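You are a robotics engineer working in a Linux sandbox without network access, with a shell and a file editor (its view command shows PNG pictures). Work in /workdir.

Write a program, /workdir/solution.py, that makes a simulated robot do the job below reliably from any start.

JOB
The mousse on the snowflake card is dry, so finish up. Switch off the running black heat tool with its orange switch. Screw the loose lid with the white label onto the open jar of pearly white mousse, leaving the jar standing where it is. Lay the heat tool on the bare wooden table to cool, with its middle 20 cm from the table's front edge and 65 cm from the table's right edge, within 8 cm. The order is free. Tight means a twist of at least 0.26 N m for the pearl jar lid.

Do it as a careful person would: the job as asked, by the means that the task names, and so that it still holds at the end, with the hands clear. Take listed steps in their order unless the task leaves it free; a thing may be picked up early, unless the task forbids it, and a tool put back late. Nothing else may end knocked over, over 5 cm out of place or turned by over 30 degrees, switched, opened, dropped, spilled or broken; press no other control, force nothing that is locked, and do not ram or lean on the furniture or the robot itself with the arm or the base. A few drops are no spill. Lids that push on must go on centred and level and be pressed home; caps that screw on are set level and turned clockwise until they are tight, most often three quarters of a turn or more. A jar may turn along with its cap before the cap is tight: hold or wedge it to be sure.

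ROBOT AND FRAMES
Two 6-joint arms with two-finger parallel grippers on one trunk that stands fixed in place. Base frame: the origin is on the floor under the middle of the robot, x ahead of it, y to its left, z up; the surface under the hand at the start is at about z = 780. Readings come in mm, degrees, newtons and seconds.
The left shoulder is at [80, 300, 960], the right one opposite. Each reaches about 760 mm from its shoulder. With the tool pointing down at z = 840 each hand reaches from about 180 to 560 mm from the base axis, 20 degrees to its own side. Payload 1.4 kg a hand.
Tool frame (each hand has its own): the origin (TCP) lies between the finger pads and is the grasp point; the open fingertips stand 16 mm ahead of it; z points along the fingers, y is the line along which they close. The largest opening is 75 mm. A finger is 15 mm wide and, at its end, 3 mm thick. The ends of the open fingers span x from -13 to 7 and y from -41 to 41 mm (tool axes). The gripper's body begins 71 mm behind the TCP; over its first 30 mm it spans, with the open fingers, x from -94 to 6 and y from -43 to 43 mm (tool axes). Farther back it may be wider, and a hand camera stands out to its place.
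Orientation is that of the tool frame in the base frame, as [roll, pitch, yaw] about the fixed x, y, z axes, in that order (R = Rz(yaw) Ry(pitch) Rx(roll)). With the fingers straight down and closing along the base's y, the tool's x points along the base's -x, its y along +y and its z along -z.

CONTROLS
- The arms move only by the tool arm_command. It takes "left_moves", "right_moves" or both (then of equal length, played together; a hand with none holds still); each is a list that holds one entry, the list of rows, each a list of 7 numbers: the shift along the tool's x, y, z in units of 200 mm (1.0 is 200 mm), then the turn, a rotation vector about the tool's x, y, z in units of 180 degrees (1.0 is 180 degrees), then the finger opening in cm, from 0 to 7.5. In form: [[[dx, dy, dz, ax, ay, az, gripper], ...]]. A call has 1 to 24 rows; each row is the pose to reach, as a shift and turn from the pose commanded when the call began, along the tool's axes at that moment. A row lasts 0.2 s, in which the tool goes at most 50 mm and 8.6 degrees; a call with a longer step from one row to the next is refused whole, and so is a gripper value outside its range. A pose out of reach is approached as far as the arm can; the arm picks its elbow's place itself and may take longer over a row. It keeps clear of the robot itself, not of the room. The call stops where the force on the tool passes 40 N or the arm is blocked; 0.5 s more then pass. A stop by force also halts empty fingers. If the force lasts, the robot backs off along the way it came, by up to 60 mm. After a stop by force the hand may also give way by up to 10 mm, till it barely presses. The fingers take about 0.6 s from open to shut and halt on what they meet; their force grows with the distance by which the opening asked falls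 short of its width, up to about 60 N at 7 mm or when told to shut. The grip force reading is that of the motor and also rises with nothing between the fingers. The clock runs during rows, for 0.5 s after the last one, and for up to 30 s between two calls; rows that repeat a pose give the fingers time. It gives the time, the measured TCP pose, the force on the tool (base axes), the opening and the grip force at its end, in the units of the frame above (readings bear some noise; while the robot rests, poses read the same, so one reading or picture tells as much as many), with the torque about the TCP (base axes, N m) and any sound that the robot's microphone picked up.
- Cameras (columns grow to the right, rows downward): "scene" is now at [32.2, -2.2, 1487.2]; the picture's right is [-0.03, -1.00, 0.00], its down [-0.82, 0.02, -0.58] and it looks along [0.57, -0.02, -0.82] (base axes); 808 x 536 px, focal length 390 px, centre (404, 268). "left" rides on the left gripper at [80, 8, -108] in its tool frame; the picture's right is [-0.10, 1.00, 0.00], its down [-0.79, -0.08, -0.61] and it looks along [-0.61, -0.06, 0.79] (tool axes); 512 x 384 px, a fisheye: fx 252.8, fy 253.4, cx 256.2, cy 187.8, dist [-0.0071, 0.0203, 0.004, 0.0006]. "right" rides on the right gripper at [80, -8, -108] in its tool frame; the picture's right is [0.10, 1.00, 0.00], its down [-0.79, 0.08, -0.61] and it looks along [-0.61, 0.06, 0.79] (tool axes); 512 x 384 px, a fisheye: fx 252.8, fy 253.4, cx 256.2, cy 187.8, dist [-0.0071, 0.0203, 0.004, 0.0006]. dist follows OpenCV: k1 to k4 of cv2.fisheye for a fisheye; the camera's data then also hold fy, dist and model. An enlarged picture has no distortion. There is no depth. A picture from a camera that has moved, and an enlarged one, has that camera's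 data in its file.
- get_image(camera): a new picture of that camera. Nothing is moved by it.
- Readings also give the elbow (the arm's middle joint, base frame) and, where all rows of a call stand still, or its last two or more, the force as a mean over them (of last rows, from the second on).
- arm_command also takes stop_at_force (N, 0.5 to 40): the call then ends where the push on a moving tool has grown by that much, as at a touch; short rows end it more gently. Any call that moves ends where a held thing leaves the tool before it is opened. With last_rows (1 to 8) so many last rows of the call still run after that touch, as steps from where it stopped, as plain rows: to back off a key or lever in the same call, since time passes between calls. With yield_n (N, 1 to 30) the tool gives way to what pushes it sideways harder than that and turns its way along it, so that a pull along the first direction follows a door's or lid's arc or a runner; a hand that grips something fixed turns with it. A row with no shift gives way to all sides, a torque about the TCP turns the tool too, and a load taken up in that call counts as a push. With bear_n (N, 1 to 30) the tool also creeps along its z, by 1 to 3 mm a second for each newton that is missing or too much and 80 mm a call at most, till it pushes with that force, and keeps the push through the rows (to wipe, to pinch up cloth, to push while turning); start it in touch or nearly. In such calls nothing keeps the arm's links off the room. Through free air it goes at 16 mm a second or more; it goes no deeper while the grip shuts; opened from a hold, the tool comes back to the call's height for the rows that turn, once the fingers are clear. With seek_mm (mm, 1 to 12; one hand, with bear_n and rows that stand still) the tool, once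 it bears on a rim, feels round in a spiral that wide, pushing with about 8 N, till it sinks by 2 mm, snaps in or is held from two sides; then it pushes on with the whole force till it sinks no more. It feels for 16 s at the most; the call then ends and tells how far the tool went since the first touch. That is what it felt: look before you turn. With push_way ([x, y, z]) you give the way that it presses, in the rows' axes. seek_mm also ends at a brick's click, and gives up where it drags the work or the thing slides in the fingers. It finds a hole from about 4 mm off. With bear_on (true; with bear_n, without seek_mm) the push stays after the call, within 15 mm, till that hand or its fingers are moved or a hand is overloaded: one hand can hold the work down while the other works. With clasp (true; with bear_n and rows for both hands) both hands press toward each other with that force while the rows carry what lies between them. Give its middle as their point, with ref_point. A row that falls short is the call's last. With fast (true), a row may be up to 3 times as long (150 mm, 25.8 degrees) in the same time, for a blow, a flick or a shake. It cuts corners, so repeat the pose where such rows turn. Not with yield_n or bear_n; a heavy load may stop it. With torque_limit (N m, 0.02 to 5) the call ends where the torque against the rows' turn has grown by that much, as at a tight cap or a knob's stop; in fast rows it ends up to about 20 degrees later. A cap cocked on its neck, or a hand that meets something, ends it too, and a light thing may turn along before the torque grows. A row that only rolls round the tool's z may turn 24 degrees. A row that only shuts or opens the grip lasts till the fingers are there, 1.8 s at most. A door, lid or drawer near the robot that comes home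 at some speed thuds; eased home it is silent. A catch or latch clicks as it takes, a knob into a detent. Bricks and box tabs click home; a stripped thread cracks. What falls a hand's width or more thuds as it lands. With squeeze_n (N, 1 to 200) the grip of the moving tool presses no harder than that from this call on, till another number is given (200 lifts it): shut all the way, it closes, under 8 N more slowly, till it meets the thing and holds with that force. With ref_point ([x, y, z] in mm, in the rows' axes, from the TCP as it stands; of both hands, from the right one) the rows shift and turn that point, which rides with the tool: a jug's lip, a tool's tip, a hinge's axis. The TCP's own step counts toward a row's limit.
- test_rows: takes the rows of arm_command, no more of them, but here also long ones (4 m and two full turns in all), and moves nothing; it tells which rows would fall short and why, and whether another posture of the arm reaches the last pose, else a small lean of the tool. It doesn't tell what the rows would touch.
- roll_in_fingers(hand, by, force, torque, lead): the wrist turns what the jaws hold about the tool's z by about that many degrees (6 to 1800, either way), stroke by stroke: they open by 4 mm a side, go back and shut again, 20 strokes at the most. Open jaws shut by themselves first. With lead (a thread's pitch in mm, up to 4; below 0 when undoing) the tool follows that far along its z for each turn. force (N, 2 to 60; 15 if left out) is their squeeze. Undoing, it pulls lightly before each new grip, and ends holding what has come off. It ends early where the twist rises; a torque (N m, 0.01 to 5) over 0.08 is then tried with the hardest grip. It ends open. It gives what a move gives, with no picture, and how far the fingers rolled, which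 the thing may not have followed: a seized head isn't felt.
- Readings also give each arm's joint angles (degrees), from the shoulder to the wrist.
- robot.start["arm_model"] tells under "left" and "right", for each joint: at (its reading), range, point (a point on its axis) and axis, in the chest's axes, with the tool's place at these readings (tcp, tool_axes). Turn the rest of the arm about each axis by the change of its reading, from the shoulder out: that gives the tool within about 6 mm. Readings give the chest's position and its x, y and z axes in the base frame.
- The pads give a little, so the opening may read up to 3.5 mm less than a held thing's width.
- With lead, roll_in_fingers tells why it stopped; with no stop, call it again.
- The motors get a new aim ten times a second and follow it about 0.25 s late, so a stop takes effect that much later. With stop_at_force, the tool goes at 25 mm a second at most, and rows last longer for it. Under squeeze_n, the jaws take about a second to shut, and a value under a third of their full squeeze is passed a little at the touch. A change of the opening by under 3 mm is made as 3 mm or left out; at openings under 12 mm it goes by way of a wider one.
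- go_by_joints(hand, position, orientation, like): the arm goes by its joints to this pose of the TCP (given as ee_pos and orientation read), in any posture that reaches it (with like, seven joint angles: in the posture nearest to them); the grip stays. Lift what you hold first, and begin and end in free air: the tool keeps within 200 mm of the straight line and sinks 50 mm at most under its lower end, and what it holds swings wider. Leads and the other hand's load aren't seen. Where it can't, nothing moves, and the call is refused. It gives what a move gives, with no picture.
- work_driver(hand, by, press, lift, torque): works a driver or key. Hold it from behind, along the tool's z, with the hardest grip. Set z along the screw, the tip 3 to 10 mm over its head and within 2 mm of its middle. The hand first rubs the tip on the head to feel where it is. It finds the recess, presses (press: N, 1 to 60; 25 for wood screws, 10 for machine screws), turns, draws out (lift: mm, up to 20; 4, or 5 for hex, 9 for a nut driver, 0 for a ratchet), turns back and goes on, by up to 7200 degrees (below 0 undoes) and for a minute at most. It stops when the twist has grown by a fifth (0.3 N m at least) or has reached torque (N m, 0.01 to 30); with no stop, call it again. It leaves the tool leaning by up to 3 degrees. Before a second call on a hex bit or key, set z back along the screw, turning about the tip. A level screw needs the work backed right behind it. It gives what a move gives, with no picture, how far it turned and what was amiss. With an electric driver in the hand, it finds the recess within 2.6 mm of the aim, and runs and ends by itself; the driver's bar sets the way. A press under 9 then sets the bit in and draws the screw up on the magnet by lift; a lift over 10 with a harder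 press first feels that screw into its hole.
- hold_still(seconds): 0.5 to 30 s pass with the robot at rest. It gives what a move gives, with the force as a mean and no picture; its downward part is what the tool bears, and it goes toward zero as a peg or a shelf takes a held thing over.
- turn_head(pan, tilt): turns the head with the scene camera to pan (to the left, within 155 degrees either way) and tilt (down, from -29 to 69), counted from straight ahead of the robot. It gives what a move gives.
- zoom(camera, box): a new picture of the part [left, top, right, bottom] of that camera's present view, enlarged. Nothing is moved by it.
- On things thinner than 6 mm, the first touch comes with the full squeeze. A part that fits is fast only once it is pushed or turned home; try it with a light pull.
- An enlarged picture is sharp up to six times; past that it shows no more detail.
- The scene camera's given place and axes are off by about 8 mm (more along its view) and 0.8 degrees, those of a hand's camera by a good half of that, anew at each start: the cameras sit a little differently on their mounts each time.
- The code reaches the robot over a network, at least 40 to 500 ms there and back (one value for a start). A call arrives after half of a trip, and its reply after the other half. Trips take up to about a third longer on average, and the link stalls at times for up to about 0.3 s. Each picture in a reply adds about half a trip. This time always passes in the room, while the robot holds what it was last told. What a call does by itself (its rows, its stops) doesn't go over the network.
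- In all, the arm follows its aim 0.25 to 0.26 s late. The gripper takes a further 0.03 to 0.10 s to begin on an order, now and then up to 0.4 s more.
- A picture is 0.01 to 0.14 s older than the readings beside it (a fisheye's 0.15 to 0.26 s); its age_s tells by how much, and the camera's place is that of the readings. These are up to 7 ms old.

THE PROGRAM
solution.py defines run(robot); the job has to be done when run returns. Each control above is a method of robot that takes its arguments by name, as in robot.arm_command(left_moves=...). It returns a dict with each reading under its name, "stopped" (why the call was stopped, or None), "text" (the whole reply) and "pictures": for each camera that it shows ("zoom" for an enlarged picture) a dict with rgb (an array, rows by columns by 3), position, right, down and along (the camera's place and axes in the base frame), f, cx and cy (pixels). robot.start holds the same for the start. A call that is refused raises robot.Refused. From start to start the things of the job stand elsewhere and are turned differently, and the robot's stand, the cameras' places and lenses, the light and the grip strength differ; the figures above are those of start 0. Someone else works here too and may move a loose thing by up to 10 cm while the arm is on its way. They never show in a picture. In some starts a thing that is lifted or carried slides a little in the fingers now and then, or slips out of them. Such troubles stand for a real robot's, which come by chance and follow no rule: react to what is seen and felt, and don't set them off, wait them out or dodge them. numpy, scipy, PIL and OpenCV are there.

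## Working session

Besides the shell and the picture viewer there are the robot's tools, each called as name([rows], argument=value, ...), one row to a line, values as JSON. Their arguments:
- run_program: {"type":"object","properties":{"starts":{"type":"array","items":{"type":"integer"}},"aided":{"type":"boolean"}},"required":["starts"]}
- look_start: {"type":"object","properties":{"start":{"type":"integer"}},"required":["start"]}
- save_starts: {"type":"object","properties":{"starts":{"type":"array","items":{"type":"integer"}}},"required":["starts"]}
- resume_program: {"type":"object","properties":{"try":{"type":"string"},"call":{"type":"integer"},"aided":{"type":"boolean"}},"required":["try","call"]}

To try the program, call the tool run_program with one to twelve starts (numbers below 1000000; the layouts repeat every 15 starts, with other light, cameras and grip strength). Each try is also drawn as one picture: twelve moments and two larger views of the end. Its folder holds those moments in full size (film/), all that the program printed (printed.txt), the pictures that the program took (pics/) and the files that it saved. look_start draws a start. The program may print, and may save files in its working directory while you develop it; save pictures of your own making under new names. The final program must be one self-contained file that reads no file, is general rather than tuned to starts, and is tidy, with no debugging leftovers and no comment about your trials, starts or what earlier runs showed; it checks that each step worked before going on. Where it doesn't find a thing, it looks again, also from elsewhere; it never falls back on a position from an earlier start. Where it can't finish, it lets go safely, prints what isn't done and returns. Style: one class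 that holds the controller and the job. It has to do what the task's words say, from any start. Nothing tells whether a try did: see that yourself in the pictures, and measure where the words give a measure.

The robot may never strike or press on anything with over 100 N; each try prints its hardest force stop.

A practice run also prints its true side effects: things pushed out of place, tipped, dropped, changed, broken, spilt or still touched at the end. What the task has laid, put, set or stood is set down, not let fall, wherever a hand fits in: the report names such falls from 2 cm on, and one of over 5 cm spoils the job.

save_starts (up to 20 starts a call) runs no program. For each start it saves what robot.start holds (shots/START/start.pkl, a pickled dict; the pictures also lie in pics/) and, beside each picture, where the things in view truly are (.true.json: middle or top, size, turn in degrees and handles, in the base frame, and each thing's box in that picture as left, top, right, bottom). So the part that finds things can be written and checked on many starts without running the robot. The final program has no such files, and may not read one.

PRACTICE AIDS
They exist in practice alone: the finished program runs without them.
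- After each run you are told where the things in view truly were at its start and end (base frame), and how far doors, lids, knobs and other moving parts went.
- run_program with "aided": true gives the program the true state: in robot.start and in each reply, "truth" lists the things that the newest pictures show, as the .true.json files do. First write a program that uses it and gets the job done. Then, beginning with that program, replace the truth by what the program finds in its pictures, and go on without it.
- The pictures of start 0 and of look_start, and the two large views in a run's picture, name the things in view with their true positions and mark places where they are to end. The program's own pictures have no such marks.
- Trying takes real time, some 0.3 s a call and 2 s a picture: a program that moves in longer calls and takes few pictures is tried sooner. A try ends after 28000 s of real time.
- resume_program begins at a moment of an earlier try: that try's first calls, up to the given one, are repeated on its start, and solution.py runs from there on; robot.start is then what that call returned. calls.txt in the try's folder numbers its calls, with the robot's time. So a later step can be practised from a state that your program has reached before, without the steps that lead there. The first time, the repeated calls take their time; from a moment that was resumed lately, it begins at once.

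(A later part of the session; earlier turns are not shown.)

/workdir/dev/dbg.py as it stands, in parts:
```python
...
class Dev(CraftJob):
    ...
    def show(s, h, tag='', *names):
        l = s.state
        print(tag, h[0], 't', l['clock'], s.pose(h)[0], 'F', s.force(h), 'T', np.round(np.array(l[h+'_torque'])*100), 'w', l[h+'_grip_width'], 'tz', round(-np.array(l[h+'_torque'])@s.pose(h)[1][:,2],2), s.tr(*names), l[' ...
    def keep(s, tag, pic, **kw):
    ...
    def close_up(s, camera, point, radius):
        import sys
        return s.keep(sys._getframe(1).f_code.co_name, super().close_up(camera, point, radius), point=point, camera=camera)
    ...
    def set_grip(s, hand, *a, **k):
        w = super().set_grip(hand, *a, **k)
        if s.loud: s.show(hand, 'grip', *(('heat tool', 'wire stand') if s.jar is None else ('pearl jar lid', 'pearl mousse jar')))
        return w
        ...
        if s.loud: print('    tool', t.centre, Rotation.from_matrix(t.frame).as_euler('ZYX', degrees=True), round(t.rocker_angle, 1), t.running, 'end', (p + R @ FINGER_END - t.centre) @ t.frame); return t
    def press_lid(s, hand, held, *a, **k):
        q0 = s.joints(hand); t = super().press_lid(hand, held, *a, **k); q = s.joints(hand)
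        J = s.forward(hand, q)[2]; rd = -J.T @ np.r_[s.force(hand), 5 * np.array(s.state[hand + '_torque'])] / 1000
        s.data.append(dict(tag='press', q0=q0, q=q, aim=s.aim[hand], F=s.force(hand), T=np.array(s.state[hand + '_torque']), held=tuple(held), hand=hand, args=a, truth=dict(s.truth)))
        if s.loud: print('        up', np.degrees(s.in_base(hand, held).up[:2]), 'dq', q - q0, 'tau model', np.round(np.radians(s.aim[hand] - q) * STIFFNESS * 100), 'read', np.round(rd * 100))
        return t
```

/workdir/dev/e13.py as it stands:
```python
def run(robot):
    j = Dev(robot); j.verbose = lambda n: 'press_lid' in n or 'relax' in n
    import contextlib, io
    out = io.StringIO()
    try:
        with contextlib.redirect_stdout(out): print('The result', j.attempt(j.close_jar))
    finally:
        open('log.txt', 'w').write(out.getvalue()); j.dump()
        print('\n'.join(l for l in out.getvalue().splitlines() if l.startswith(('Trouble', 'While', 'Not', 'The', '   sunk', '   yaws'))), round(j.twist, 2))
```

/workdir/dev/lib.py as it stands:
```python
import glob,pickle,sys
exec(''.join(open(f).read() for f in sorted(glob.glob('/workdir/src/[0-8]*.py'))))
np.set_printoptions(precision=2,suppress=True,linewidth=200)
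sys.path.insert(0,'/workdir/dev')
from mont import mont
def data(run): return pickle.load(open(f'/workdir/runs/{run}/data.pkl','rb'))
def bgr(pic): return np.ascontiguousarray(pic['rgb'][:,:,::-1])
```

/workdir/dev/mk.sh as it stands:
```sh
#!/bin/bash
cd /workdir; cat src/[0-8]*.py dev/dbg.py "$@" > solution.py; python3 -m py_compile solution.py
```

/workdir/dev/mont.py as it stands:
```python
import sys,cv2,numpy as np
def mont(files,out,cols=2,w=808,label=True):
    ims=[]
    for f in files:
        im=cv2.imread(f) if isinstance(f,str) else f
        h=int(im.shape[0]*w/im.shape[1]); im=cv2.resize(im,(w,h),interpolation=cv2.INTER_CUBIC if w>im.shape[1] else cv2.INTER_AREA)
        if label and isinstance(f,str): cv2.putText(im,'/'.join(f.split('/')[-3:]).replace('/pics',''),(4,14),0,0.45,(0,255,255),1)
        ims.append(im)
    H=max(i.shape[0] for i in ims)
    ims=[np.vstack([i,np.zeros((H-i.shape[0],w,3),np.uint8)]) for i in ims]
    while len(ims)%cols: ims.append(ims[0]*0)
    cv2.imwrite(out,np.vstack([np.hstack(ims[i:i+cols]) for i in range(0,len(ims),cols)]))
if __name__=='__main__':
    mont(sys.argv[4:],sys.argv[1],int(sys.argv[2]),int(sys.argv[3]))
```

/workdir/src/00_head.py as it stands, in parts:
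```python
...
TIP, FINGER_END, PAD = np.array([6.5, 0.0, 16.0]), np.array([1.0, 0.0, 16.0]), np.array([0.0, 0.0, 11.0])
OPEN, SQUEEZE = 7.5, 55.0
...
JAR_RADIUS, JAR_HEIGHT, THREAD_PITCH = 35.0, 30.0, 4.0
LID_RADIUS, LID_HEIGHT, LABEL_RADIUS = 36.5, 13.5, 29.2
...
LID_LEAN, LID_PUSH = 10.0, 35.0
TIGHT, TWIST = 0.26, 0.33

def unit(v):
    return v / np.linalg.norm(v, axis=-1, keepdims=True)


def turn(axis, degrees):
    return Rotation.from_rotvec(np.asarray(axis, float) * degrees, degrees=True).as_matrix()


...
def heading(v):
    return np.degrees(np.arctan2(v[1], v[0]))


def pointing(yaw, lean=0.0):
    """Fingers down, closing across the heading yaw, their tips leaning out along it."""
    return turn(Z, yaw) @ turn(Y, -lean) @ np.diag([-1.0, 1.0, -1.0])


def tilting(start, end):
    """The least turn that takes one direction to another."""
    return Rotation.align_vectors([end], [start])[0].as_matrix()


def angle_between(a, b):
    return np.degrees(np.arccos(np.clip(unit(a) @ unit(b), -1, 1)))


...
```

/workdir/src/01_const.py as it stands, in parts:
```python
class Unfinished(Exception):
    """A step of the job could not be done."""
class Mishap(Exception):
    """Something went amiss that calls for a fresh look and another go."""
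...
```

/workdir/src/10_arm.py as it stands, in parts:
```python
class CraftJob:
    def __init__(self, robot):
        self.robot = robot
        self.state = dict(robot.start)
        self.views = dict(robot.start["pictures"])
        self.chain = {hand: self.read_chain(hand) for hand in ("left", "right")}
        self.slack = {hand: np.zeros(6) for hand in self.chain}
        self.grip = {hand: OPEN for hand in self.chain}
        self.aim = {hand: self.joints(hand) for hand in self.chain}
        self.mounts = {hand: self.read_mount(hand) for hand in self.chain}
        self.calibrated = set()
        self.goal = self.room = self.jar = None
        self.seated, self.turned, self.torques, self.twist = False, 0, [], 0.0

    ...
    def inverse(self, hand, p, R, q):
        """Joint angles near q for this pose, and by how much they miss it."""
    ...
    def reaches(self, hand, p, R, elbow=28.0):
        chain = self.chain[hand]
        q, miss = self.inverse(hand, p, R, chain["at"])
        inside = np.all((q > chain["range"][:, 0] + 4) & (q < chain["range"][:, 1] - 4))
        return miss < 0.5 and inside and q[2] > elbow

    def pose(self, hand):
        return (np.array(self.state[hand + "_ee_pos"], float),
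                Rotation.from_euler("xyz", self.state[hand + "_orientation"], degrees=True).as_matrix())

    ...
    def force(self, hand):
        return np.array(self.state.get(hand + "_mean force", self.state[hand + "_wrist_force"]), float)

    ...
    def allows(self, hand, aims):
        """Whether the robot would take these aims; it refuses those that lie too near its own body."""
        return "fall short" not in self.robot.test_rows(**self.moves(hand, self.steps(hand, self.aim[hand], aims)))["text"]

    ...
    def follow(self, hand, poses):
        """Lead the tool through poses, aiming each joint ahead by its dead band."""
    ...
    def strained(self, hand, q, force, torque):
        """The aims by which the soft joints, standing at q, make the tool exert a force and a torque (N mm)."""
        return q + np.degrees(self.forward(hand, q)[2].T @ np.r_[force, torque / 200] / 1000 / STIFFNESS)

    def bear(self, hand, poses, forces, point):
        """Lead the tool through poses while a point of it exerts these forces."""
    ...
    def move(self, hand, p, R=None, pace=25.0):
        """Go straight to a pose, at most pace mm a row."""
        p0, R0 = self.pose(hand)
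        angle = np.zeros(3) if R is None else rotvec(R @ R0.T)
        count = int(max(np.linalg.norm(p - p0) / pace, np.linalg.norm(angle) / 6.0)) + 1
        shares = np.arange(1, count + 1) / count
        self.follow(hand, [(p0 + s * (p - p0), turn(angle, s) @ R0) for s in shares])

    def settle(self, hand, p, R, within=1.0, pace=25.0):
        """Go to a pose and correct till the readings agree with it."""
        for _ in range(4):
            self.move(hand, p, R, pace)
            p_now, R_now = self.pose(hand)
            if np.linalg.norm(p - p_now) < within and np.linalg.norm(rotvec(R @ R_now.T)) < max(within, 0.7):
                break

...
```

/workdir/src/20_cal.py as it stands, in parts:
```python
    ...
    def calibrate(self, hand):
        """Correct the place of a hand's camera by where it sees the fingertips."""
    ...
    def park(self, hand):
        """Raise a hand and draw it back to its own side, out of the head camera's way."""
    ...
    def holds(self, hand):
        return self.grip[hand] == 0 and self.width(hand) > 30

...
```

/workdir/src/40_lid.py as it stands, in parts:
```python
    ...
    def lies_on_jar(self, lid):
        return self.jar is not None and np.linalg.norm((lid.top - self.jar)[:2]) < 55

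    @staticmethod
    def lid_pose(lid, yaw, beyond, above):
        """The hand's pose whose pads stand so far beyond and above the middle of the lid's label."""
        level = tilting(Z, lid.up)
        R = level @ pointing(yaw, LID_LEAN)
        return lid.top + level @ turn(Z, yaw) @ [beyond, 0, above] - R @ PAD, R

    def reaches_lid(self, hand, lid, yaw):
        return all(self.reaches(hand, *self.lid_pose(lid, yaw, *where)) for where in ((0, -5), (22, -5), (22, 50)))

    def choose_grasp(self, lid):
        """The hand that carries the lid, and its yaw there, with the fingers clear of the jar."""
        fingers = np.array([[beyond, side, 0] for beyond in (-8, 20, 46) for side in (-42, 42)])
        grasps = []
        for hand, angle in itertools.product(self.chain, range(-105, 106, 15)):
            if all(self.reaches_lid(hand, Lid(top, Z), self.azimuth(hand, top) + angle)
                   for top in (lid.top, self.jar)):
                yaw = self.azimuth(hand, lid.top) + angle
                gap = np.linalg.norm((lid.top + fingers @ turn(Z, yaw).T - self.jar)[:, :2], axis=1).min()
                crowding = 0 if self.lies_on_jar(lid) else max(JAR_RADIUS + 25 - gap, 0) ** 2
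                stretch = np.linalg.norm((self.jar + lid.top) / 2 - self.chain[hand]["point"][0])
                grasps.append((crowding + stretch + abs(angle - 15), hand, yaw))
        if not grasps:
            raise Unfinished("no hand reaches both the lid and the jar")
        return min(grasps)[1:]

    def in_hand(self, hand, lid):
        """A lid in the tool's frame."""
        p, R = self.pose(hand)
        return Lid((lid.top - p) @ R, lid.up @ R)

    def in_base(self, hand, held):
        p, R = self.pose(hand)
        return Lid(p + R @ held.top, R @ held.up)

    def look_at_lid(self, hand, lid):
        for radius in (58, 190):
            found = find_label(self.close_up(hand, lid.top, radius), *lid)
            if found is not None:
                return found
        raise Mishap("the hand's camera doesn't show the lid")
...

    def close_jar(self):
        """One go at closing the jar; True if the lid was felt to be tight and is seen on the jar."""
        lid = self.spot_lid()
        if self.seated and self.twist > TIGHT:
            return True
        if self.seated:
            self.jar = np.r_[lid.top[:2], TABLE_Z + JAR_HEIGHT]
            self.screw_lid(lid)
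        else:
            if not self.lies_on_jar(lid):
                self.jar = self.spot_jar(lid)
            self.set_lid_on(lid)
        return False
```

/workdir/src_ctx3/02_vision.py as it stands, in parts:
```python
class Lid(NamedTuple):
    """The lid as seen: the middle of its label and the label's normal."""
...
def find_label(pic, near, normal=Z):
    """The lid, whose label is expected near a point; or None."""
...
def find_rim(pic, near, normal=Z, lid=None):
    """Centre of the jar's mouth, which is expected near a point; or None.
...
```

resume_program(try="025_start2", call=31)

```text
start 2: the program ran to its end; ended at 46 s after 13 calls; force stops 0; side effects: pearl jar/cap is still touched; picture: runs/026_start2/film.png
truly, at the start (base frame, mm): heat tool switch middle [617.0, -153.0, 841.0], turned to 14.0 degrees (shut 0.0, open 14.0); pearl mousse jar middle [420.0, -60.0, 795.0], turned 141.0 degrees; heat tool middle [641.0, -128.0, 813.0], turned 45.0 degrees; craft table middle [702.0, -50.0, 390.0], turned -90.0 degrees; craft spatula middle [400.0, 354.0, 786.0], turned -90.0 degrees; pearl jar lid middle [440.0, 110.0, 787.0], turned -90.0 degrees; plain teal card middle [595.0, 335.0, 780.0], its own corners [[536.0, 401.0, 780.0], [546.0, 261.0, 780.0], [654.0, 269.0, 780.0], [644.0, 409.0, 780.0]], 100% lying open; heat tool cord middle [655.0, -459.0, 788.0]; right tape strip middle [683.0, -182.0, 789.0], turned -90.0 degrees; wire stand middle [682.0, -152.0, 813.0], turned to 0.0 degrees (shut 0.0, open 65.0); white card middle [730.0, 340.0, 780.0], its own corners [[682.0, 414.0, 780.0], [670.0, 275.0, 780.0], [778.0, 266.0, 780.0], [790.0, 405.0, 780.0]], 100% lying open; snowflake stencil middle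 [677.0, -107.0, 787.0], turned -84.0 degrees; left tape strip middle [643.0, -46.0, 789.0], turned -90.0 degrees; glass craft mat middle [733.0, -59.0, 783.0], turned -90.0 degrees; heat tool plug middle [680.0, -625.0, 828.0], turned -90.0 degrees; far tape strip middle [763.0, -85.0, 789.0], turned -90.0 degrees
truly, at the end (base frame, mm): heat tool switch middle [617.0, -153.0, 841.0], turned to 14.0 degrees (shut 0.0, open 14.0); pearl mousse jar middle [420.0, -60.0, 795.0], turned 141.0 degrees; heat tool middle [641.0, -128.0, 813.0], turned 45.0 degrees; craft table middle [702.0, -50.0, 390.0], turned -90.0 degrees; pearl jar lid middle [457.0, -26.0, 832.0], turned -108.0 degrees; snowflake stencil middle [677.0, -107.0, 787.0], turned -84.0 degrees; wire stand middle [682.0, -152.0, 813.0], turned to 0.0 degrees (shut 0.0, open 65.0); teal snowflake card middle [712.0, -4.0, 787.0], its own corners [[625.0, 12.0, 787.0], [718.0, -93.0, 788.0], [798.0, -21.0, 787.0], [706.0, 84.0, 787.0]], 100% lying open; right tape strip middle [683.0, -182.0, 789.0], turned -90.0 degrees; glass craft mat middle [733.0, -59.0, 783.0], turned -90.0 degrees; heat tool cord middle [655.0, -459.0, 788.0]; plain teal card middle [595.0, 335.0, 780.0], its own corners [[536.0, 401.0, 780.0], [546.0, 261.0, 780.0], [654.0, 269.0, 780.0], [644.0, 409.0, 780.0]], 100% lying open; craft spatula middle [400.0, 354.0, 786.0], turned -90.0 degrees; pale snowflake card middle [846.0, 133.0, 787.0], its own corners [[776.0, 187.0, 787.0], [812.0, 51.0, 787.0], [916.0, 79.0, 787.0], [881.0, 214.0, 787.0]], 100% lying open; heat tool plug middle [680.0, -625.0, 828.0], turned -90.0 degrees
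truly, parts that move: heat tool switch turns from 0 (shut) to 14 (open) degrees: 14 at the start, 14 to 14 on the way, 14 at the end; wire stand turns from 0 (shut) to 65 (open) degrees: 0 at the start, 0 to 0 on the way, 0 at the end
[37.6 67.9 27.  78.4 97.3 70.4]
14 [ 2.4 -1.7  9.1] [-0.   0.2  0.7 -1.4 -0.1 -0. ] F [-4.4  2.9  0.5] []
0 [-5.4  3.1 -4.8] [ 0.1  0.4  0.3  1.  -0.1  0. ] F [ 5.1 -4.4 -0.5] []
      [-5.4  3.1 -4.8] [ 0.1  0.4  0.3  1.  -0.1  0. ]
      [-5.4  3.1 -4.7] [ 0.1  0.4  0.3  1.  -0.1  0. ]
      [-5.4  3.1 -4.7] [ 0.1  0.4  0.3  1.  -0.1  0. ]
14 [ 0.5  1.3 15.3] [-0.1 -4.6  9.1 -4.8  0.1  0. ] F [ 0.9 -1.3  0.3] []
0 [ 0.2 -0.8  0.2] [ 0.   3.2 -6.5  3.7 -0.1 -0.2] F [ 1.3 -1.1  0. ] []
      [ 0.2 -0.8  0.2] [ 0.   3.2 -6.5  3.7 -0.1 -0.2]
      [ 0.2 -0.9  0.3] [ 0.   3.4 -6.8  3.9 -0.1 -0.2]
      [ 0.2 -0.9  0.3] [ 0.   3.4 -6.8  3.9 -0.1 -0.2]
```

```bash
cd /workdir && python3 - <<'E'
p='src/40_lid.py'; s=open(p).read()
head=s[:s.index("    @staticmethod\n    def lid_pose")]
new='''    @staticmethod
    def lid_pose(lid, grasp, beyond, above):
        """The hand's pose whose pads stand so far beyond and above the middle of the lid's label.

        A grasp is the hand's yaw and lean.
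        """
        level = tilting(Z, lid.up)
        R = level @ pointing(*grasp)
        return lid.top + level @ turn(Z, grasp[0]) @ [beyond, 0, above] - R @ PAD, R

    def reaches_lid(self, hand, lid, grasp, elbow):
        return all(self.reaches(hand, *self.lid_pose(lid, grasp, *where), elbow) for where in ((0, -5), (22, 35)))

    def choose_grasp(self, lid):
        """The hand that carries the lid and its grasp: the fingers clear of the jar, the elbow well bent."""
        fingers = np.array([[beyond, side, 0] for beyond in (-8, 20, 46) for side in (-42, 42)])
        grasps = []
        for hand, angle, lean in itertools.product(self.chain, range(-90, 91, 15), (LID_LEAN, 18, 26)):
            if all(self.reaches_lid(hand, Lid(top, Z), (self.azimuth(hand, top) + angle, lean), 42)
                   for top in (lid.top, self.jar)):
                yaw = self.azimuth(hand, lid.top) + angle
                gap = np.linalg.norm((lid.top + fingers @ turn(Z, yaw).T - self.jar)[:, :2], axis=1).min()
                crowding = 0 if self.lies_on_jar(lid) else max(JAR_RADIUS + 25 - gap, 0) ** 2
                stretch = np.linalg.norm((self.jar + lid.top) / 2 - self.chain[hand]["point"][0])
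                grasps.append((crowding + stretch + abs(angle) + 10 * lean, hand, (yaw, lean)))
        if not grasps:
            raise Unfinished("no hand reaches both the lid and the jar")
        return min(grasps)[1:]

    def in_hand(self, hand, lid):
        """A lid in the tool's frame."""
        p, R = self.pose(hand)
        return Lid((lid.top - p) @ R, lid.up @ R)

    def in_base(self, hand, held):
        p, R = self.pose(hand)
        return Lid(p + R @ held.top, R @ held.up)

    def look_at_lid(self, hand, lid):
        for radius in (58, 190):
            found = find_label(self.close_up(hand, lid.top, radius), *lid)
            if found is not None:
                return found
        raise Mishap("the hand's camera doesn't show the lid")

    def grasp_lid(self, hand, lid, grasp):
        """The lid is barely narrower than the open fingers: go down past its middle, slide back to it and shut.

        Gives the lid as it lay, and as it is held.
        """
        for above, within in ((22, 3.0), (-4.5, 1.5)):
            for _ in range(3):
                self.settle(hand, *self.lid_pose(lid, grasp, 22, above), within=within, pace=10)
                before, lid = lid, self.look_at_lid(hand, lid)
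                shift = np.linalg.norm(lid.top - before.top)
                if shift > 8 * within:
                    raise Mishap("the lid has moved")
                if shift < 1.5 * within:
                    break
        self.settle(hand, *self.lid_pose(lid, grasp, 0, -4.5), within=1.5, pace=4)
        if abs(self.set_grip(hand, 0, squeeze_n=SQUEEZE) - 2 * LID_RADIUS + 1.5) > 3:
            raise Mishap("the fingers missed the lid")
        return lid, self.in_hand(hand, self.look_at_lid(hand, lid))

    def release_lid(self, hand, held):
        """Open the fingers, slide them off the lid and raise them; gives where the lid is left."""
        lid, (p, R) = self.in_base(hand, held), self.pose(hand)
        away = unit(np.cross(R[:, 1], lid.up))
        self.set_grip(hand, OPEN)
        self.move(hand, p + 16 * away + 4 * lid.up, R, pace=5)
        self.move(hand, p + 22 * away + 30 * lid.up, R, pace=10)
        return lid

    def look_at_mouth(self, hand, held, level, offset):
        """Find the held lid and the jar's mouth in one picture.

        Gives how the lid is held, and its underside's offset from the mouth, which is expected as given.
        """
        lid, frame = self.in_base(hand, held), tilting(Z, level)
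        rim = lid.top - frame @ (offset + LID_HEIGHT * Z)
        pic = self.close_up(hand, (lid.top + rim) / 2, 48 + np.linalg.norm(lid.top - rim) / 2)
        lid = find_label(pic, *lid)
        if lid is not None:
            rim = find_rim(pic, rim, level, lid if np.linalg.norm(offset[:2]) < 25 else None)
        if lid is None or rim is None:
            raise Mishap("the hand's camera doesn't show the lid over the jar")
        return self.in_hand(hand, lid), (lid.top - rim) @ frame - LID_HEIGHT * Z

    def centre_lid(self, hand, held, level, grasp, seat):
        """Look from beyond the jar, then from over it, till the lid hangs level and two looks agree on the seat.

        The seat is the hand's place that has the lid on the rim. Gives how the lid is held and the seat, both anew.
        """
        for wanted, within in ((turn(Z, grasp[0]) @ [55.0, 0.0, 20.0], 10.0), (30.0 * Z, 1.3)):
            for _ in range(5):
                R = pointing(*grasp)
                self.settle(hand, seat + wanted, tilting(R @ held.up, level) @ R, within=within + 1, pace=12)
                p, before = self.pose(hand)[0], seat
                held, offset = self.look_at_mouth(hand, held, level, p - seat)
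                seat = p - offset
                if max(np.linalg.norm(seat - before), angle_between(self.in_base(hand, held).up, level)) < within:
                    break
        return held, seat

    def press_lid(self, hand, held, level, angle, pushes):
        """Turn the lid clockwise from where it is while bearing down on it; gives the torque against the turn."""
        lid = self.in_base(hand, held)
        R = tilting(lid.up, level) @ self.pose(hand)[1]
        turns = [(a / 360 * THREAD_PITCH, turn(level, -a) @ R) for a in np.linspace(0, angle, len(pushes) + 1)[1:]]
        self.bear(hand, [(lid.top - sunk * level - turned @ held.top, turned) for sunk, turned in turns],
                  -np.outer(pushes, level), held.top)
        return np.array(self.state[hand + "_torque"]) @ level

    def lower_lid(self, hand, held, level, seat):
        """Lower the centred lid; True if it sinks over the jar's neck, where it is started on the thread."""
        R = self.pose(hand)[1]
        for height in (14, 10, 7, 6, 5, 5, 5):
            self.move(hand, seat + height * Z, R, pace=5)
            if height < 8 and np.linalg.norm((self.pose(hand)[0] - seat)[:2]) < 0.8:
                break
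        self.move(hand, seat - 7 * Z, R, pace=3)
        self.press_lid(hand, held, level, 0, [4, 8])
        print("   sunk to", self.pose(hand)[0] - seat)
        sunk = self.pose(hand)[0][2] < seat[2] - 4.5
        if sunk:
            self.press_lid(hand, held, level, 20, [14] * 4)
        self.press_lid(hand, held, level, 0, [4, 0])
        return sunk

    def set_lid_on(self, lid):
        """Carry the lid low to the jar and lower it over the neck; where that fails, take it back."""
        hand, grasp = self.choose_grasp(lid)
        self.calibrate(hand)
        self.move(hand, *self.lid_pose(lid, grasp, 22, 70))
        lid, held = self.grasp_lid(hand, self.look_at_lid(hand, lid), grasp)
        start, R = self.pose(hand)
        swung = self.azimuth(hand, self.jar) - self.azimuth(hand, lid.top)
        level = turn(Z, swung) @ lid.up if angle_between(lid.up, Z) < 7 and not self.lies_on_jar(lid) else Z
        seat = self.jar + LID_HEIGHT * Z - turn(Z, swung) @ R @ held.top
        over_start = np.r_[start[:2], seat[2] + 22], R
        self.settle(hand, *over_start, within=5, pace=8)
        try:
            for _ in range(4):
                held, seat = self.centre_lid(hand, held, level, (grasp[0] + swung, grasp[1]), seat)
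                if self.lower_lid(hand, held, level, seat):
                    break
                self.move(hand, seat + 20 * Z, pace=8)
            else:
                raise Mishap("the lid doesn't go over the jar's neck")
        except Mishap:
            if self.holds(hand):
                self.move(hand, np.r_[self.pose(hand)[0][:2], over_start[0][2]], pace=8)
                self.move(hand, *over_start, pace=12)
            raise
        self.seated, self.torques, self.twist = True, [], 0.0
        self.release_lid(hand, held)
        self.park(hand)

    def stroke_yaws(self, hand, lid):
        """The longest run of yaws, in the order of turning, at which a hand can take the lid and bear down on it."""
        azimuth, runs = self.azimuth(hand, lid.top), [[]]
        nearer = Lid(lid.top - 12 * X, lid.up)

        def aim(yaw, above, push):
            q = self.inverse(hand, *self.lid_pose(nearer, (yaw, LID_LEAN), 0, above), self.chain[hand]["at"])[0]
            return self.strained(hand, q, -push * lid.up, np.zeros(3))

        for yaw in azimuth + np.arange(105, -106, -15):
            path = [aim(azimuth, 20, 0)] + [aim(yaw, -12, push) for push in np.linspace(0, LID_PUSH + 5, 5)]
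            if self.reaches_lid(hand, lid, (yaw, LID_LEAN), 20) and self.allows(hand, path):
                runs[-1].append(yaw)
            else:
                runs.append([])
        return max(runs, key=len)

    def swing(self, hand, lid, yaw):
        """Turn the open hand above the lid, the way round that its last joint allows."""
        azimuth = self.azimuth(hand, lid.top)
        start = azimuth + (heading(-self.pose(hand)[1][:, 0]) - azimuth + 180) % 360 - 180
        poses = [self.lid_pose(lid, (a, LID_LEAN), 22, 28) for a in np.linspace(start, yaw, int(abs(yaw - start) / 7) + 2)]
        self.move(hand, *poses[0])
        self.follow(hand, poses[1:])

    def turn_lid(self, hand, held):
        """One stroke. The push keeps the jar from turning along. The twist is the torque beyond that of running."""
        push, tightened = LID_PUSH + 3, 0
        self.press_lid(hand, held, self.in_base(hand, held).up, 0, np.linspace(8, LID_PUSH - 3, 5))
        level = self.in_base(hand, held).up
        while self.twist < TWIST and tightened < 25:
            (p, R), angle = self.pose(hand), 15 if self.twist < SEAT_TWIST else 5
            if not self.reaches(hand, p, turn(level, -angle) @ R, 20):
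                break
            try:
                self.torques.append(self.press_lid(hand, held, level, angle, [push] * 3))
            except Cramped:
                break
            push = min(push + 0.7 * (LID_PUSH - self.force(hand) @ level), LID_PUSH + 10)
            self.twist = max(self.twist, self.torques[-1] - np.median(self.torques[:10]))
            tightened += angle if angle == 5 else 0
        self.press_lid(hand, held, level, -8 * self.twist, np.linspace(push, 0, 6)[1:])

    def screw_lid(self, lid):
        """Turn the lid stroke by stroke till it is tight, with the hand that has the most room for it."""
        def room(side):
            return min(len(self.stroke_yaws(side, lid)), 8) - np.linalg.norm(lid.top - self.chain[side]["point"][0]) / 40

        hand = max(self.chain, key=room)
        self.calibrate(hand)
        self.move(hand, *self.lid_pose(lid, (self.azimuth(hand, lid.top), LID_LEAN), 22, 50))
        for _ in range(12):
            lid = self.look_at_lid(hand, lid)
            yaws = self.stroke_yaws(hand, lid)
            print("   yaws", hand, np.round(yaws[:1]), len(yaws))
            if not yaws:
                raise Unfinished("no hand has room to turn the lid")
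            self.swing(hand, lid, yaws[0])
            held = self.grasp_lid(hand, lid, (yaws[0], LID_LEAN))[1]
            self.turn_lid(hand, held)
            lid = self.release_lid(hand, held)
            if self.twist > TIGHT or len(self.torques) > 45:
                break
        self.seated = self.twist > SEAT_TWIST
        self.swing(hand, lid, self.azimuth(hand, lid.top))
        self.park(hand)

'''
tail=s[s.index("    def close_jar(self)"):]
open(p,'w').write(head+new+tail)
p='src/00_head.py'; s=open(p).read()
s=s.replace("TIGHT, TWIST = 0.26, 0.33","SEAT_TWIST, TIGHT, TWIST = 0.11, 0.28, 0.35")
open(p,'w').write(s)
p='src/10_arm.py'; s=open(p).read()
s=s.replace("self.seated, self.turned, self.torques, self.twist = False, 0, [], 0.0","self.seated, self.torques, self.twist = False, [], 0.0")
open(p,'w').write(s)
p='dev/dbg.py'; s=open(p).read()
s=s[:s.index("    def press_lid(s")]
s=s.replace(" 'tz', round(-np.array(l[h+'_torque'])@s.pose(h)[1][:,2],2),","")
s+='''    def press_lid(s, hand, held, level, angle, pushes):
        t = super().press_lid(hand, held, level, angle, pushes)
        if s.loud: s.show(hand, f'p{angle:.0f} {t:.2f} up {np.degrees(s.in_base(hand, held).up[:2])}', 'pearl jar lid', 'pearl mousse jar')
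        return t
    def choose_grasp(s, lid):
        g = super().choose_grasp(lid); print('   grasp', g[0], np.array(g[1])); return g
'''
open(p,'w').write(s)
E
sed -i "s/j.verbose = lambda n: 'press_lid' in n or 'relax' in n/j.verbose = lambda n: 'relax' in n/; s/'   yaws'))/'   yaws', '   grasp'))/; s/print('The result', j.attempt(j.close_jar))/j.clear_hands(); print('The result', j.attempt(j.close_jar))/" dev/e13.py; dev/mk.sh dev/e13.py
```

```text
(no output)
```

run_program(starts=[0,2,14], aided=true)

```text
start 0: the program ran to its end; ended at 175 s after 200 calls; force stops 0; side effects: none; picture: runs/027_start0/film.png
truly, at the start (base frame, mm): heat tool switch middle [567.0, -103.0, 841.0], turned to 14.0 degrees (shut 0.0, open 14.0); pearl mousse jar middle [322.0, 6.0, 795.0], turned 79.0 degrees; heat tool middle [591.0, -78.0, 813.0], turned 45.0 degrees; craft table middle [652.0, 0.0, 390.0], turned -90.0 degrees; pearl jar lid middle [390.0, 160.0, 787.0], turned -90.0 degrees; craft spatula middle [350.0, 404.0, 786.0], turned -90.0 degrees; plain teal card middle [545.0, 385.0, 780.0], its own corners [[486.0, 451.0, 780.0], [496.0, 311.0, 780.0], [604.0, 319.0, 780.0], [594.0, 459.0, 780.0]], 100% lying open; heat tool cord middle [605.0, -409.0, 788.0]; right tape strip middle [633.0, -132.0, 789.0], turned -90.0 degrees; wire stand middle [632.0, -102.0, 813.0], turned to 0.0 degrees (shut 0.0, open 65.0); white card middle [680.0, 390.0, 780.0], its own corners [[632.0, 464.0, 780.0], [620.0, 325.0, 780.0], [728.0, 316.0, 780.0], [740.0, 455.0, 780.0]], 100% lying open; snowflake stencil middle [627.0, -57.0, 787.0], turned -84.0 degrees; left tape strip middle [593.0, 4.0, 789.0], turned -90.0 degrees; heat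 tool plug middle [630.0, -575.0, 828.0], turned -90.0 degrees; teal snowflake card middle [662.0, 46.0, 787.0], its own corners [[575.0, 62.0, 787.0], [668.0, -43.0, 788.0], [748.0, 29.0, 787.0], [656.0, 134.0, 787.0]], 100% lying open; far tape strip middle [713.0, -35.0, 789.0], turned -90.0 degrees
truly, at the end (base frame, mm): heat tool switch middle [567.0, -103.0, 841.0], turned to 14.0 degrees (shut 0.0, open 14.0); pearl mousse jar middle [317.0, 12.0, 795.0], turned 75.0 degrees; heat tool middle [591.0, -78.0, 813.0], turned 45.0 degrees; craft table middle [652.0, 0.0, 390.0], turned -90.0 degrees; craft spatula middle [350.0, 404.0, 786.0], turned -90.0 degrees; plain teal card middle [545.0, 385.0, 780.0], its own corners [[486.0, 451.0, 780.0], [496.0, 311.0, 780.0], [604.0, 319.0, 780.0], [594.0, 459.0, 780.0]], 100% lying open; heat tool cord middle [605.0, -409.0, 788.0]; pearl jar lid middle [317.0, 12.0, 806.0], turned -17.0 degrees; heat tool plug middle [630.0, -575.0, 828.0], turned -90.0 degrees; white card middle [680.0, 390.0, 780.0], its own corners [[632.0, 464.0, 780.0], [620.0, 325.0, 780.0], [728.0, 316.0, 780.0], [740.0, 455.0, 780.0]], 100% lying open
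truly, parts that move: heat tool switch turns from 0 (shut) to 14 (open) degrees: 14 at the start, 14 to 14 on the way, 14 at the end; wire stand turns from 0 (shut) to 65 (open) degrees: 0 at the start, 0 to 0 on the way, 0 at the end
   grasp left [-21.1  10. ]
   sunk to [-0.9  0.2 -8.4]
   yaws left [-19.] 10
   yaws left [-20.] 10
The result True 0.38

start 2: the program ran to its end; ended at 319 s after 228 calls; force stops 0; side effects: none; picture: runs/027_start2/film.png
truly, at the start (base frame, mm): heat tool switch middle [617.0, -153.0, 841.0], turned to 14.0 degrees (shut 0.0, open 14.0); pearl mousse jar middle [420.0, -60.0, 795.0], turned 141.0 degrees; heat tool middle [641.0, -128.0, 813.0], turned 45.0 degrees; craft table middle [702.0, -50.0, 390.0], turned -90.0 degrees; craft spatula middle [400.0, 354.0, 786.0], turned -90.0 degrees; pearl jar lid middle [440.0, 110.0, 787.0], turned -90.0 degrees; plain teal card middle [595.0, 335.0, 780.0], its own corners [[536.0, 401.0, 780.0], [546.0, 261.0, 780.0], [654.0, 269.0, 780.0], [644.0, 409.0, 780.0]], 100% lying open; heat tool cord middle [655.0, -459.0, 788.0]; right tape strip middle [683.0, -182.0, 789.0], turned -90.0 degrees; wire stand middle [682.0, -152.0, 813.0], turned to 0.0 degrees (shut 0.0, open 65.0); white card middle [730.0, 340.0, 780.0], its own corners [[682.0, 414.0, 780.0], [670.0, 275.0, 780.0], [778.0, 266.0, 780.0], [790.0, 405.0, 780.0]], 100% lying open; snowflake stencil middle [677.0, -107.0, 787.0], turned -84.0 degrees; left tape strip middle [643.0, -46.0, 789.0], turned -90.0 degrees; glass craft mat middle [733.0, -59.0, 783.0], turned -90.0 degrees; heat tool plug middle [680.0, -625.0, 828.0], turned -90.0 degrees; far tape strip middle [763.0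, -85.0, 789.0], turned -90.0 degrees
truly, at the end (base frame, mm): heat tool switch middle [617.0, -153.0, 841.0], turned to 14.0 degrees (shut 0.0, open 14.0); pearl mousse jar middle [420.0, -60.0, 795.0], turned 141.0 degrees; heat tool middle [641.0, -128.0, 813.0], turned 45.0 degrees; craft table middle [702.0, -50.0, 390.0], turned -90.0 degrees; craft spatula middle [400.0, 354.0, 786.0], turned -90.0 degrees; pearl jar lid middle [409.0, 121.0, 787.0], turned -90.0 degrees; plain teal card middle [595.0, 335.0, 780.0], its own corners [[536.0, 401.0, 780.0], [546.0, 261.0, 780.0], [654.0, 269.0, 780.0], [644.0, 409.0, 780.0]], 100% lying open; heat tool cord middle [655.0, -459.0, 788.0]
truly, parts that move: heat tool switch turns from 0 (shut) to 14 (open) degrees: 14 at the start, 14 to 14 on the way, 14 at the end; wire stand turns from 0 (shut) to 65 (open) degrees: 0 at the start, 0 to 0 on the way, 0 at the end
   grasp left [-24.8  18. ]
Trouble: the hand's camera doesn't show the lid over the jar
   grasp left [-24.8  18. ]
Trouble: the hand's camera doesn't show the lid over the jar
   grasp left [-25.  18.]
Trouble: the hand's camera doesn't show the lid over the jar
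   grasp left [-24.6  18. ]
Trouble: the hand's camera doesn't show the lid over the jar
   grasp left [-25.1  18. ]
Trouble: the hand's camera doesn't show the lid over the jar
   grasp left [-24.8  18. ]
Trouble: the hand's camera doesn't show the lid over the jar
The result False 0.0

start 14: the program ran to its end; ended at 204 s after 230 calls; force stops 0; side effects: none; picture: runs/027_start14/film.png
truly, at the start (base frame, mm): heat tool switch middle [517.0, -103.0, 841.0], turned to 14.0 degrees (shut 0.0, open 14.0); pearl mousse jar middle [277.0, 72.0, 795.0], turned 4.0 degrees; heat tool middle [541.0, -78.0, 813.0], turned 45.0 degrees; craft table middle [602.0, 0.0, 390.0], turned -90.0 degrees; plain teal card middle [495.0, 385.0, 780.0], its own corners [[436.0, 451.0, 780.0], [446.0, 311.0, 780.0], [554.0, 319.0, 780.0], [544.0, 459.0, 780.0]], 100% lying open; pearl jar lid middle [340.0, 160.0, 787.0], turned -90.0 degrees; craft spatula middle [300.0, 404.0, 786.0], turned -90.0 degrees; heat tool cord middle [555.0, -409.0, 788.0]; right tape strip middle [583.0, -132.0, 789.0], turned -90.0 degrees; white card middle [630.0, 390.0, 780.0], its own corners [[582.0, 464.0, 780.0], [570.0, 325.0, 780.0], [678.0, 316.0, 780.0], [690.0, 455.0, 780.0]], 100% lying open; wire stand middle [582.0, -102.0, 813.0], turned to 0.0 degrees (shut 0.0, open 65.0); snowflake stencil middle [577.0, -57.0, 787.0], turned -84.0 degrees; heat tool plug middle [580.0, -575.0, 828.0], turned -90.0 degrees; left tape strip middle [543.0, 4.0, 789.0], turned -90.0 degrees; teal snowflake card middle [612.0, 46.0, 787.0], its own corners [[525.0, 62.0, 787.0], [618.0, -43.0, 788.0], [698.0, 29.0, 787.0], [606.0, 134.0, 787.0]], 100% lying open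; brown gift tag middle [750.0, 370.0, 781.0], turned -82.0 degrees
truly, at the end (base frame, mm): heat tool switch middle [517.0, -103.0, 841.0], turned to 14.0 degrees (shut 0.0, open 14.0); pearl mousse jar middle [272.0, 72.0, 795.0], turned 1.0 degrees; heat tool middle [541.0, -78.0, 813.0], turned 45.0 degrees; craft table middle [602.0, 0.0, 390.0], turned -90.0 degrees; craft spatula middle [300.0, 404.0, 786.0], turned -90.0 degrees; plain teal card middle [495.0, 385.0, 780.0], its own corners [[436.0, 451.0, 780.0], [446.0, 311.0, 780.0], [554.0, 319.0, 780.0], [544.0, 459.0, 780.0]], 100% lying open; heat tool cord middle [555.0, -409.0, 788.0]; pearl jar lid middle [272.0, 72.0, 806.0], turned -13.0 degrees; heat tool plug middle [580.0, -575.0, 828.0], turned -90.0 degrees; white card middle [630.0, 390.0, 780.0], its own corners [[582.0, 464.0, 780.0], [570.0, 325.0, 780.0], [678.0, 316.0, 780.0], [690.0, 455.0, 780.0]], 100% lying open; cotton rag middle [545.0, 696.0, 781.0], its own corners [[427.0, 809.0, 781.0], [428.0, 593.0, 781.0], [647.0, 592.0, 781.0], [647.0, 807.0, 782.0]], 100% lying open; right tape strip middle [583.0, -132.0, 789.0], turned -90.0 degrees
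truly, parts that move: heat tool switch turns from 0 (shut) to 14 (open) degrees: 14 at the start, 14 to 14 on the way, 14 at the end; wire stand turns from 0 (shut) to 65 (open) degrees: 0 at the start, 0 to 0 on the way, 0 at the end
   grasp left [-27.5  10. ]
   sunk to [-0.6 -0.4 -8.2]
   yaws left [14.] 8
   yaws left [14.] 6
   yaws left [13.] 5
The result True 0.35
```

```bash
cd /workdir && cut -c1-170 runs/027_start2/log.txt | head -14; sed -e 's/ w 7[0-9.]*//' runs/027_start14/log.txt | cut -c1-150; python3 - <<'E'
import sys; sys.path.insert(0,'dev')
from lib import *
D=data('027_start2')
ims=[bgr(d['pic']) for d in D if d['tag'] in('look_at_mouth',)][:6]
mont(ims,'/tmp/m.png',3,480)
E
```

```text
   grasp left [-24.8  18. ]
    lid [442.4  98.3 795.8] [-1.7  3.2] rel [ 25.  -19.6  73.3]
    lid [440.5  99.9 795.3] [-1.6  3.4] rel [32.5  0.3 25.5]
    lid [440.8 102.9 795.2] [-1.6  3.4] rel [20.3  2.2 -1.6]
    lid [441.1 103.7 795.7] [-1.6  3.3] rel [18.6  0.3 -0.6]
grip l t 25.4 [434.6 106.4 801.2] F [-3.1  2.   1.4] T [-10. -11.  -4.] w 72.1 lid [438, 112, 787] -90.0 1 jar [420, -60, 795] 141.0 0 
    lid [438.3 104.4 796.6] [-0.9  2.9] rel [-2.4 -0.1  5.8]
Trouble: the hand's camera doesn't show the lid over the jar
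grip l t 53.7 [431.4 107.5 800.7] F [-1.  -0.3  3.2] T [16.  7.  0.] w 75.1 lid [435, 113, 787] -91.0 0 jar [420, -60, 795] 141.0 0 
   grasp left [-24.8  18. ]
    lid [437.3 101.6 795.8] [-1.7  3.2] rel [ 26.3 -21.4  72.3]
    lid [435.3 102.8 795.1] [-1.6  3.4] rel [30.1 -0.2 25.1]
    lid [434.7 104.6 795.1] [-1.6  3.4] rel [20.1  1.4 -0.6]
grip l t 75.2 [432.  106.2 801.9] F [ 3.5 -1.9 -0.1] T [ 6.  0. -6.] w 72.1 lid [434, 112, 787] -90.0 0 jar [420, -60, 795] 141.0 0 
   grasp left [-27.5  10. ]
    lid [337.7 161.3 791.6] [1.5 0. ] rel [38.2  6.2 75.5]
    lid [339.3 161.7 791.7] [1.6 0.1] rel [24.2  0.1 28.6]
    lid [340.  161.2 791.8] [1.6 0.1] rel [19.5 -0.1  2.1]
grip l t 22.0 [338.  163.1 797. ] F [ 1.  -1.  -0.1] T [-1.  3.  1.] lid [340, 160, 787] -90.0 0 jar [277, 72, 795] 4.0 0 
    lid [340.2 161.4 791.3] [1.6 0.1] rel [-1.8 -0.4  6.1]
    offset [ 36.3 -47.1  20.6] true [ 35.  -48.   20.2] held [-1.6 -0.2  6.2] [-9.9 -0.2]
    offset [-0.5 -1.2 31.7] true [-1.  -1.  31.2] held [-1.8 -0.5  6.1] [-9.8 -0.1]
    offset [-0.4 -0.4 30.3] true [-1.  -1.  30.2] held [-1.7 -0.4  6.1] [-9.9 -0.1]
p0 0.00 up [ 1.5 -0.4] l t 41.1 [275.8  77.6 821.1] F [ 1.2 -0.8  8.7] T [-20.  12.   1.] lid [277, 73, 810] -111.0 0 jar [277, 73, 795] 4.0 0 
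   sunk to [-0.6 -0.4 -8.2]
p20 0.10 up [ 1.8 -0.1] l t 43.4 [276.   78.  820.4] F [-0.6  1.7 14. ] T [-26.  -2.  11.] lid [278, 73, 809] -130.0 0 jar [278, 73, 795] 3.0 0 
p0 0.01 up [1.7 0. ] l t 45.3 [276.9  77.5 821.2] F [ 2.5 -1.3  1.4] T [-6. 20.  1.] lid [278, 73, 809] -130.0 0 jar [278, 73, 795] 3.0 0 
grip l t 46.5 [277.2  77.1 820.9] F [ 1.9 -1.2  0.3] T [0. 8. 0.] lid [278, 73, 809] -130.0 0 jar [278, 73, 795] 3.0 0 
    lid [277.   76.3 815.9] [1.5 0. ] rel [36.3  4.3 55.9]
   yaws left [14.] 8
    lid [278.8  75.7 815.7] [ 1.5 -0.6] rel [24.6 -1.3 29.2]
    lid [278.5  74.4 816.1] [ 1.5 -0.6] rel [21.1 -1.8  2.3]
grip l t 81.1 [275.7  74.6 821.7] F [ 1.2 -0.3 -0.2] T [-5.  1. -2.] lid [277, 73, 809] -130.0 0 jar [277, 73, 795] 3.0 0 
    lid [277.9  75.  816.3] [ 1.2 -0.8] rel [-1.4 -0.3  5.7]
p0 -0.02 up [ 1.9 -1.9] l t 83.8 [273.1  79.3 815.6] F [ 1.6 -0.9 27.8] T [-21. -20.  -2.] lid [277, 73, 809] -129.0 0 jar [277, 73, 795] 3.0 0 
p15 0.15 up [ 2.1 -1.9] l t 85.9 [272.5  80.  814.8] F [-0.4 -0.2 37. ] T [-38. -48.  15.] lid [277, 73, 809] -143.0 0 jar [277, 73, 795] 3.0 0 
p15 0.12 up [ 2.1 -1.7] l t 88.0 [272.5  80.4 814.7] F [ 0.3 -1.1 36. ] T [-27. -36.  12.] lid [277, 73, 809] -157.0 0 jar [277, 73, 795] 3.0 0 
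p15 0.14 up [ 2.2 -1.6] l t 90.1 [272.1  80.7 814.9] F [-1.3  0.7 34.6] T [-31. -34.  14.] lid [277, 73, 809] -171.0 0 jar [277, 73, 795] 3.0 0 
p15 0.13 up [ 2.3 -1.5] l t 92.2 [272.   80.9 814.8] F [ 0.6  1.3 35.4] T [-71. -19.  15.] lid [277, 73, 808] 176.0 0 jar [277, 73, 795] 3.0 0 
p15 0.12 up [ 2.4 -1.4] l t 94.3 [272.1  81.2 814.6] F [ 1.6  0.3 35.9] T [-51. -10.  13.] lid [277, 73, 808] 162.0 0 jar [277, 73, 795] 3.0 0 
p15 0.08 up [ 2.6 -1.3] l t 96.3 [272.2  81.5 814.4] F [ 0.6  0.9 35.2] T [-47. -26.   9.] lid [277, 73, 808] 149.0 0 jar [277, 73, 795] 3.0 0 
p15 0.08 up [ 2.6 -1.2] l t 98.4 [272.4  81.7 814.3] F [ 0.6  0.9 34.7] T [-49. -11.   9.] lid [277, 73, 808] 135.0 0 jar [277, 73, 795] 3.0 0 
p15 0.05 up [ 2.7 -1.2] l t 100.5 [272.7  81.8 814.1] F [ 3.4  0.  35.6] T [-35.  28.   7.] lid [277, 73, 808] 122.0 0 jar [277, 73, 795] 3.0 0 
p-0 -0.03 up [ 1.4 -0.6] l t 103.2 [277.   78.  819.9] F [0.  1.8 3.4] T [-19.   7.  -2.] lid [277, 73, 808] 122.0 1 jar [277, 73, 795] 3.0 0 
grip l t 104.2 [275.5  79.1 817.5] F [0.3 1.3 2.6] T [ 0.  6. -3.] lid [276, 73, 808] 122.0 0 jar [276, 73, 795] 3.0 0 
    lid [273.6  76.5 814.9] [2.  0.1] rel [25.8 -2.9 30.5]
   yaws left [14.] 6
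    lid [276.8  76.2 814.4] [ 1.4 -0.6] rel [23.7 -1.7 30.8]
    lid [276.4  74.3 814.8] [ 1.4 -0.6] rel [21.2 -2.8  1.8]
grip l t 124.3 [273.9  74.4 820.6] F [-0.1  0.6 -0.1] T [-5.  1.  0.] lid [275, 73, 808] 121.0 0 jar [275, 73, 795] 2.0 0 
    lid [275.9  74.8 814.7] [ 1.3 -0.8] rel [-1.1 -0.2  6.1]
p0 -0.01 up [ 2.  -1.8] l t 127.1 [270.6  78.8 814.6] F [ 1.5 -0.9 27.9] T [ 1. -7. -1.] lid [275, 73, 808] 121.0 0 jar [275, 73, 795] 2.0 0 
p15 0.17 up [ 2.  -1.8] l t 129.2 [270.3  79.9 814. ] F [ 0.5 -1.4 37.5] T [-18. -36.  17.] lid [275, 73, 808] 107.0 0 jar [275, 73, 795] 2.0 0 
p15 0.12 up [ 2.  -1.7] l t 131.2 [270.3  80.2 813.9] F [ 0.7 -0.9 36.6] T [-26. -31.  12.] lid [275, 73, 808] 93.0 0 jar [275, 73, 795] 2.0 0 
p15 0.15 up [ 2.  -1.5] l t 133.5 [270.4  80.9 813.7] F [-0.6  0.1 34. ] T [-19. -37.  15.] lid [275, 73, 807] 79.0 0 jar [275, 73, 795] 2.0 0 
p15 0.12 up [ 2.2 -1.3] l t 135.6 [270.2  81.1 813.6] F [-1.6  1.8 35.7] T [-36. -35.  12.] lid [275, 73, 807] 65.0 0 jar [275, 73, 795] 2.0 0 
p15 0.10 up [ 2.3 -1.2] l t 137.6 [270.2  81.3 813.4] F [-0.5  0.7 35.4] T [-39. -26.  11.] lid [275, 73, 807] 51.0 0 jar [275, 73, 795] 2.0 0 
p15 0.11 up [ 2.4 -1.1] l t 139.7 [270.2  81.3 813.3] F [ 1.2  1.  35.8] T [-51.   2.  13.] lid [275, 73, 807] 38.0 0 jar [275, 73, 795] 2.0 0 
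p15 0.05 up [ 2.5 -1. ] l t 141.8 [270.5  81.4 813.1] F [ 1.9  0.6 34.9] T [-43.  19.   7.] lid [275, 73, 807] 25.0 0 jar [275, 73, 795] 2.0 0 
p15 0.05 up [ 2.6 -1. ] l t 143.8 [270.9  81.6 812.9] F [ 2.1 -0.4 34.9] T [-25.  14.   6.] lid [275, 73, 807] 11.0 0 jar [275, 73, 795] 2.0 0 
p-0 -0.03 up [ 1.3 -0.3] l t 146.5 [274.5  77.7 819.1] F [0.3 1.2 4.7] T [-16.  17.  -2.] lid [274, 73, 807] 11.0 1 jar [275, 73, 795] 2.0 0 
grip l t 147.6 [274.1  78.3 817.6] F [0.4 1.  3.3] T [-2.  8. -1.] lid [275, 73, 807] 11.0 0 jar [275, 73, 795] 2.0 0 
    lid [272.   76.5 813.5] [2.  0.1] rel [23.9 -1.3 29.1]
   yaws left [13.] 5
    lid [274.7  76.1 813.2] [ 1.5 -0.7] rel [22.1 -1.7 29.6]
    lid [274.5  74.1 813.7] [ 1.4 -0.6] rel [22.5 -1.6  1.1]
grip l t 171.2 [272.9  73.6 820.1] F [ 0.6 -0.6 -0.4] T [0. 1. 3.] lid [273, 71, 807] 10.0 0 jar [273, 71, 795] 0.0 0 
    lid [274.4  73.7 813.8] [ 1.3 -0.4] rel [-0.5 -0.4  6.4]
p0 0.01 up [ 2.1 -1.9] l t 174.0 [269.3  78.1 813.9] F [-1.4  1.5 26.9] T [-40. -34.   2.] lid [273, 72, 807] 10.0 0 jar [273, 72, 795] 0.0 0 
p15 0.26 up [ 2.3 -1.9] l t 176.1 [268.7  78.8 813.2] F [-0.5 -0.6 36.4] T [-34. -37.  26.] lid [273, 72, 807] -3.0 0 jar [273, 72, 795] 0.0 0 
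p5 0.30 up [ 2.4 -1.8] l t 178.2 [268.5  78.7 813.3] F [ 0.6 -1.7 35.7] T [-12. -29.  30.] lid [273, 72, 806] -6.0 0 jar [273, 72, 795] 0.0 0 
p5 0.33 up [ 2.4 -1.8] l t 180.2 [268.4  78.6 813.2] F [ 0.1 -0.9 35.2] T [ -9. -26.  33.] lid [273, 72, 806] -9.0 0 jar [273, 72, 795] 0.0 0 
p5 0.40 up [ 2.4 -1.8] l t 182.4 [268.2  78.6 813.2] F [ 0.5 -0.6 35.2] T [-28. -23.  40.] lid [273, 72, 806] -11.0 0 jar [273, 72, 795] 0.0 0 
p5 0.46 up [ 2.4 -1.8] l t 184.5 [268.2  78.6 813.2] F [ 0.5 -1.  34.6] T [-25. -24.  46.] lid [273, 72, 806] -13.0 0 jar [273, 72, 795] 0.0 0 
p5 0.47 up [ 2.4 -1.9] l t 186.6 [268.3  78.7 813.1] F [ 0.4 -0.8 35.5] T [-29. -25.  47.] lid [273, 72, 806] -15.0 0 jar [273, 72, 795] 0.0 0 
p-3 -0.06 up [ 1.6 -0.6] l t 189.1 [272.   74.5 819. ] F [-0.5  1.3  2.8] T [-16.  -3.  -6.] lid [272, 72, 806] -13.0 0 jar [272, 72, 795] 1.0 0 
grip l t 190.2 [271.9  74.9 819. ] F [-0.6  1.5  1.8] T [-8.  3. -8.] lid [272, 72, 806] -13.0 0 jar [272, 72, 795] 1.0 0 
The result True
```

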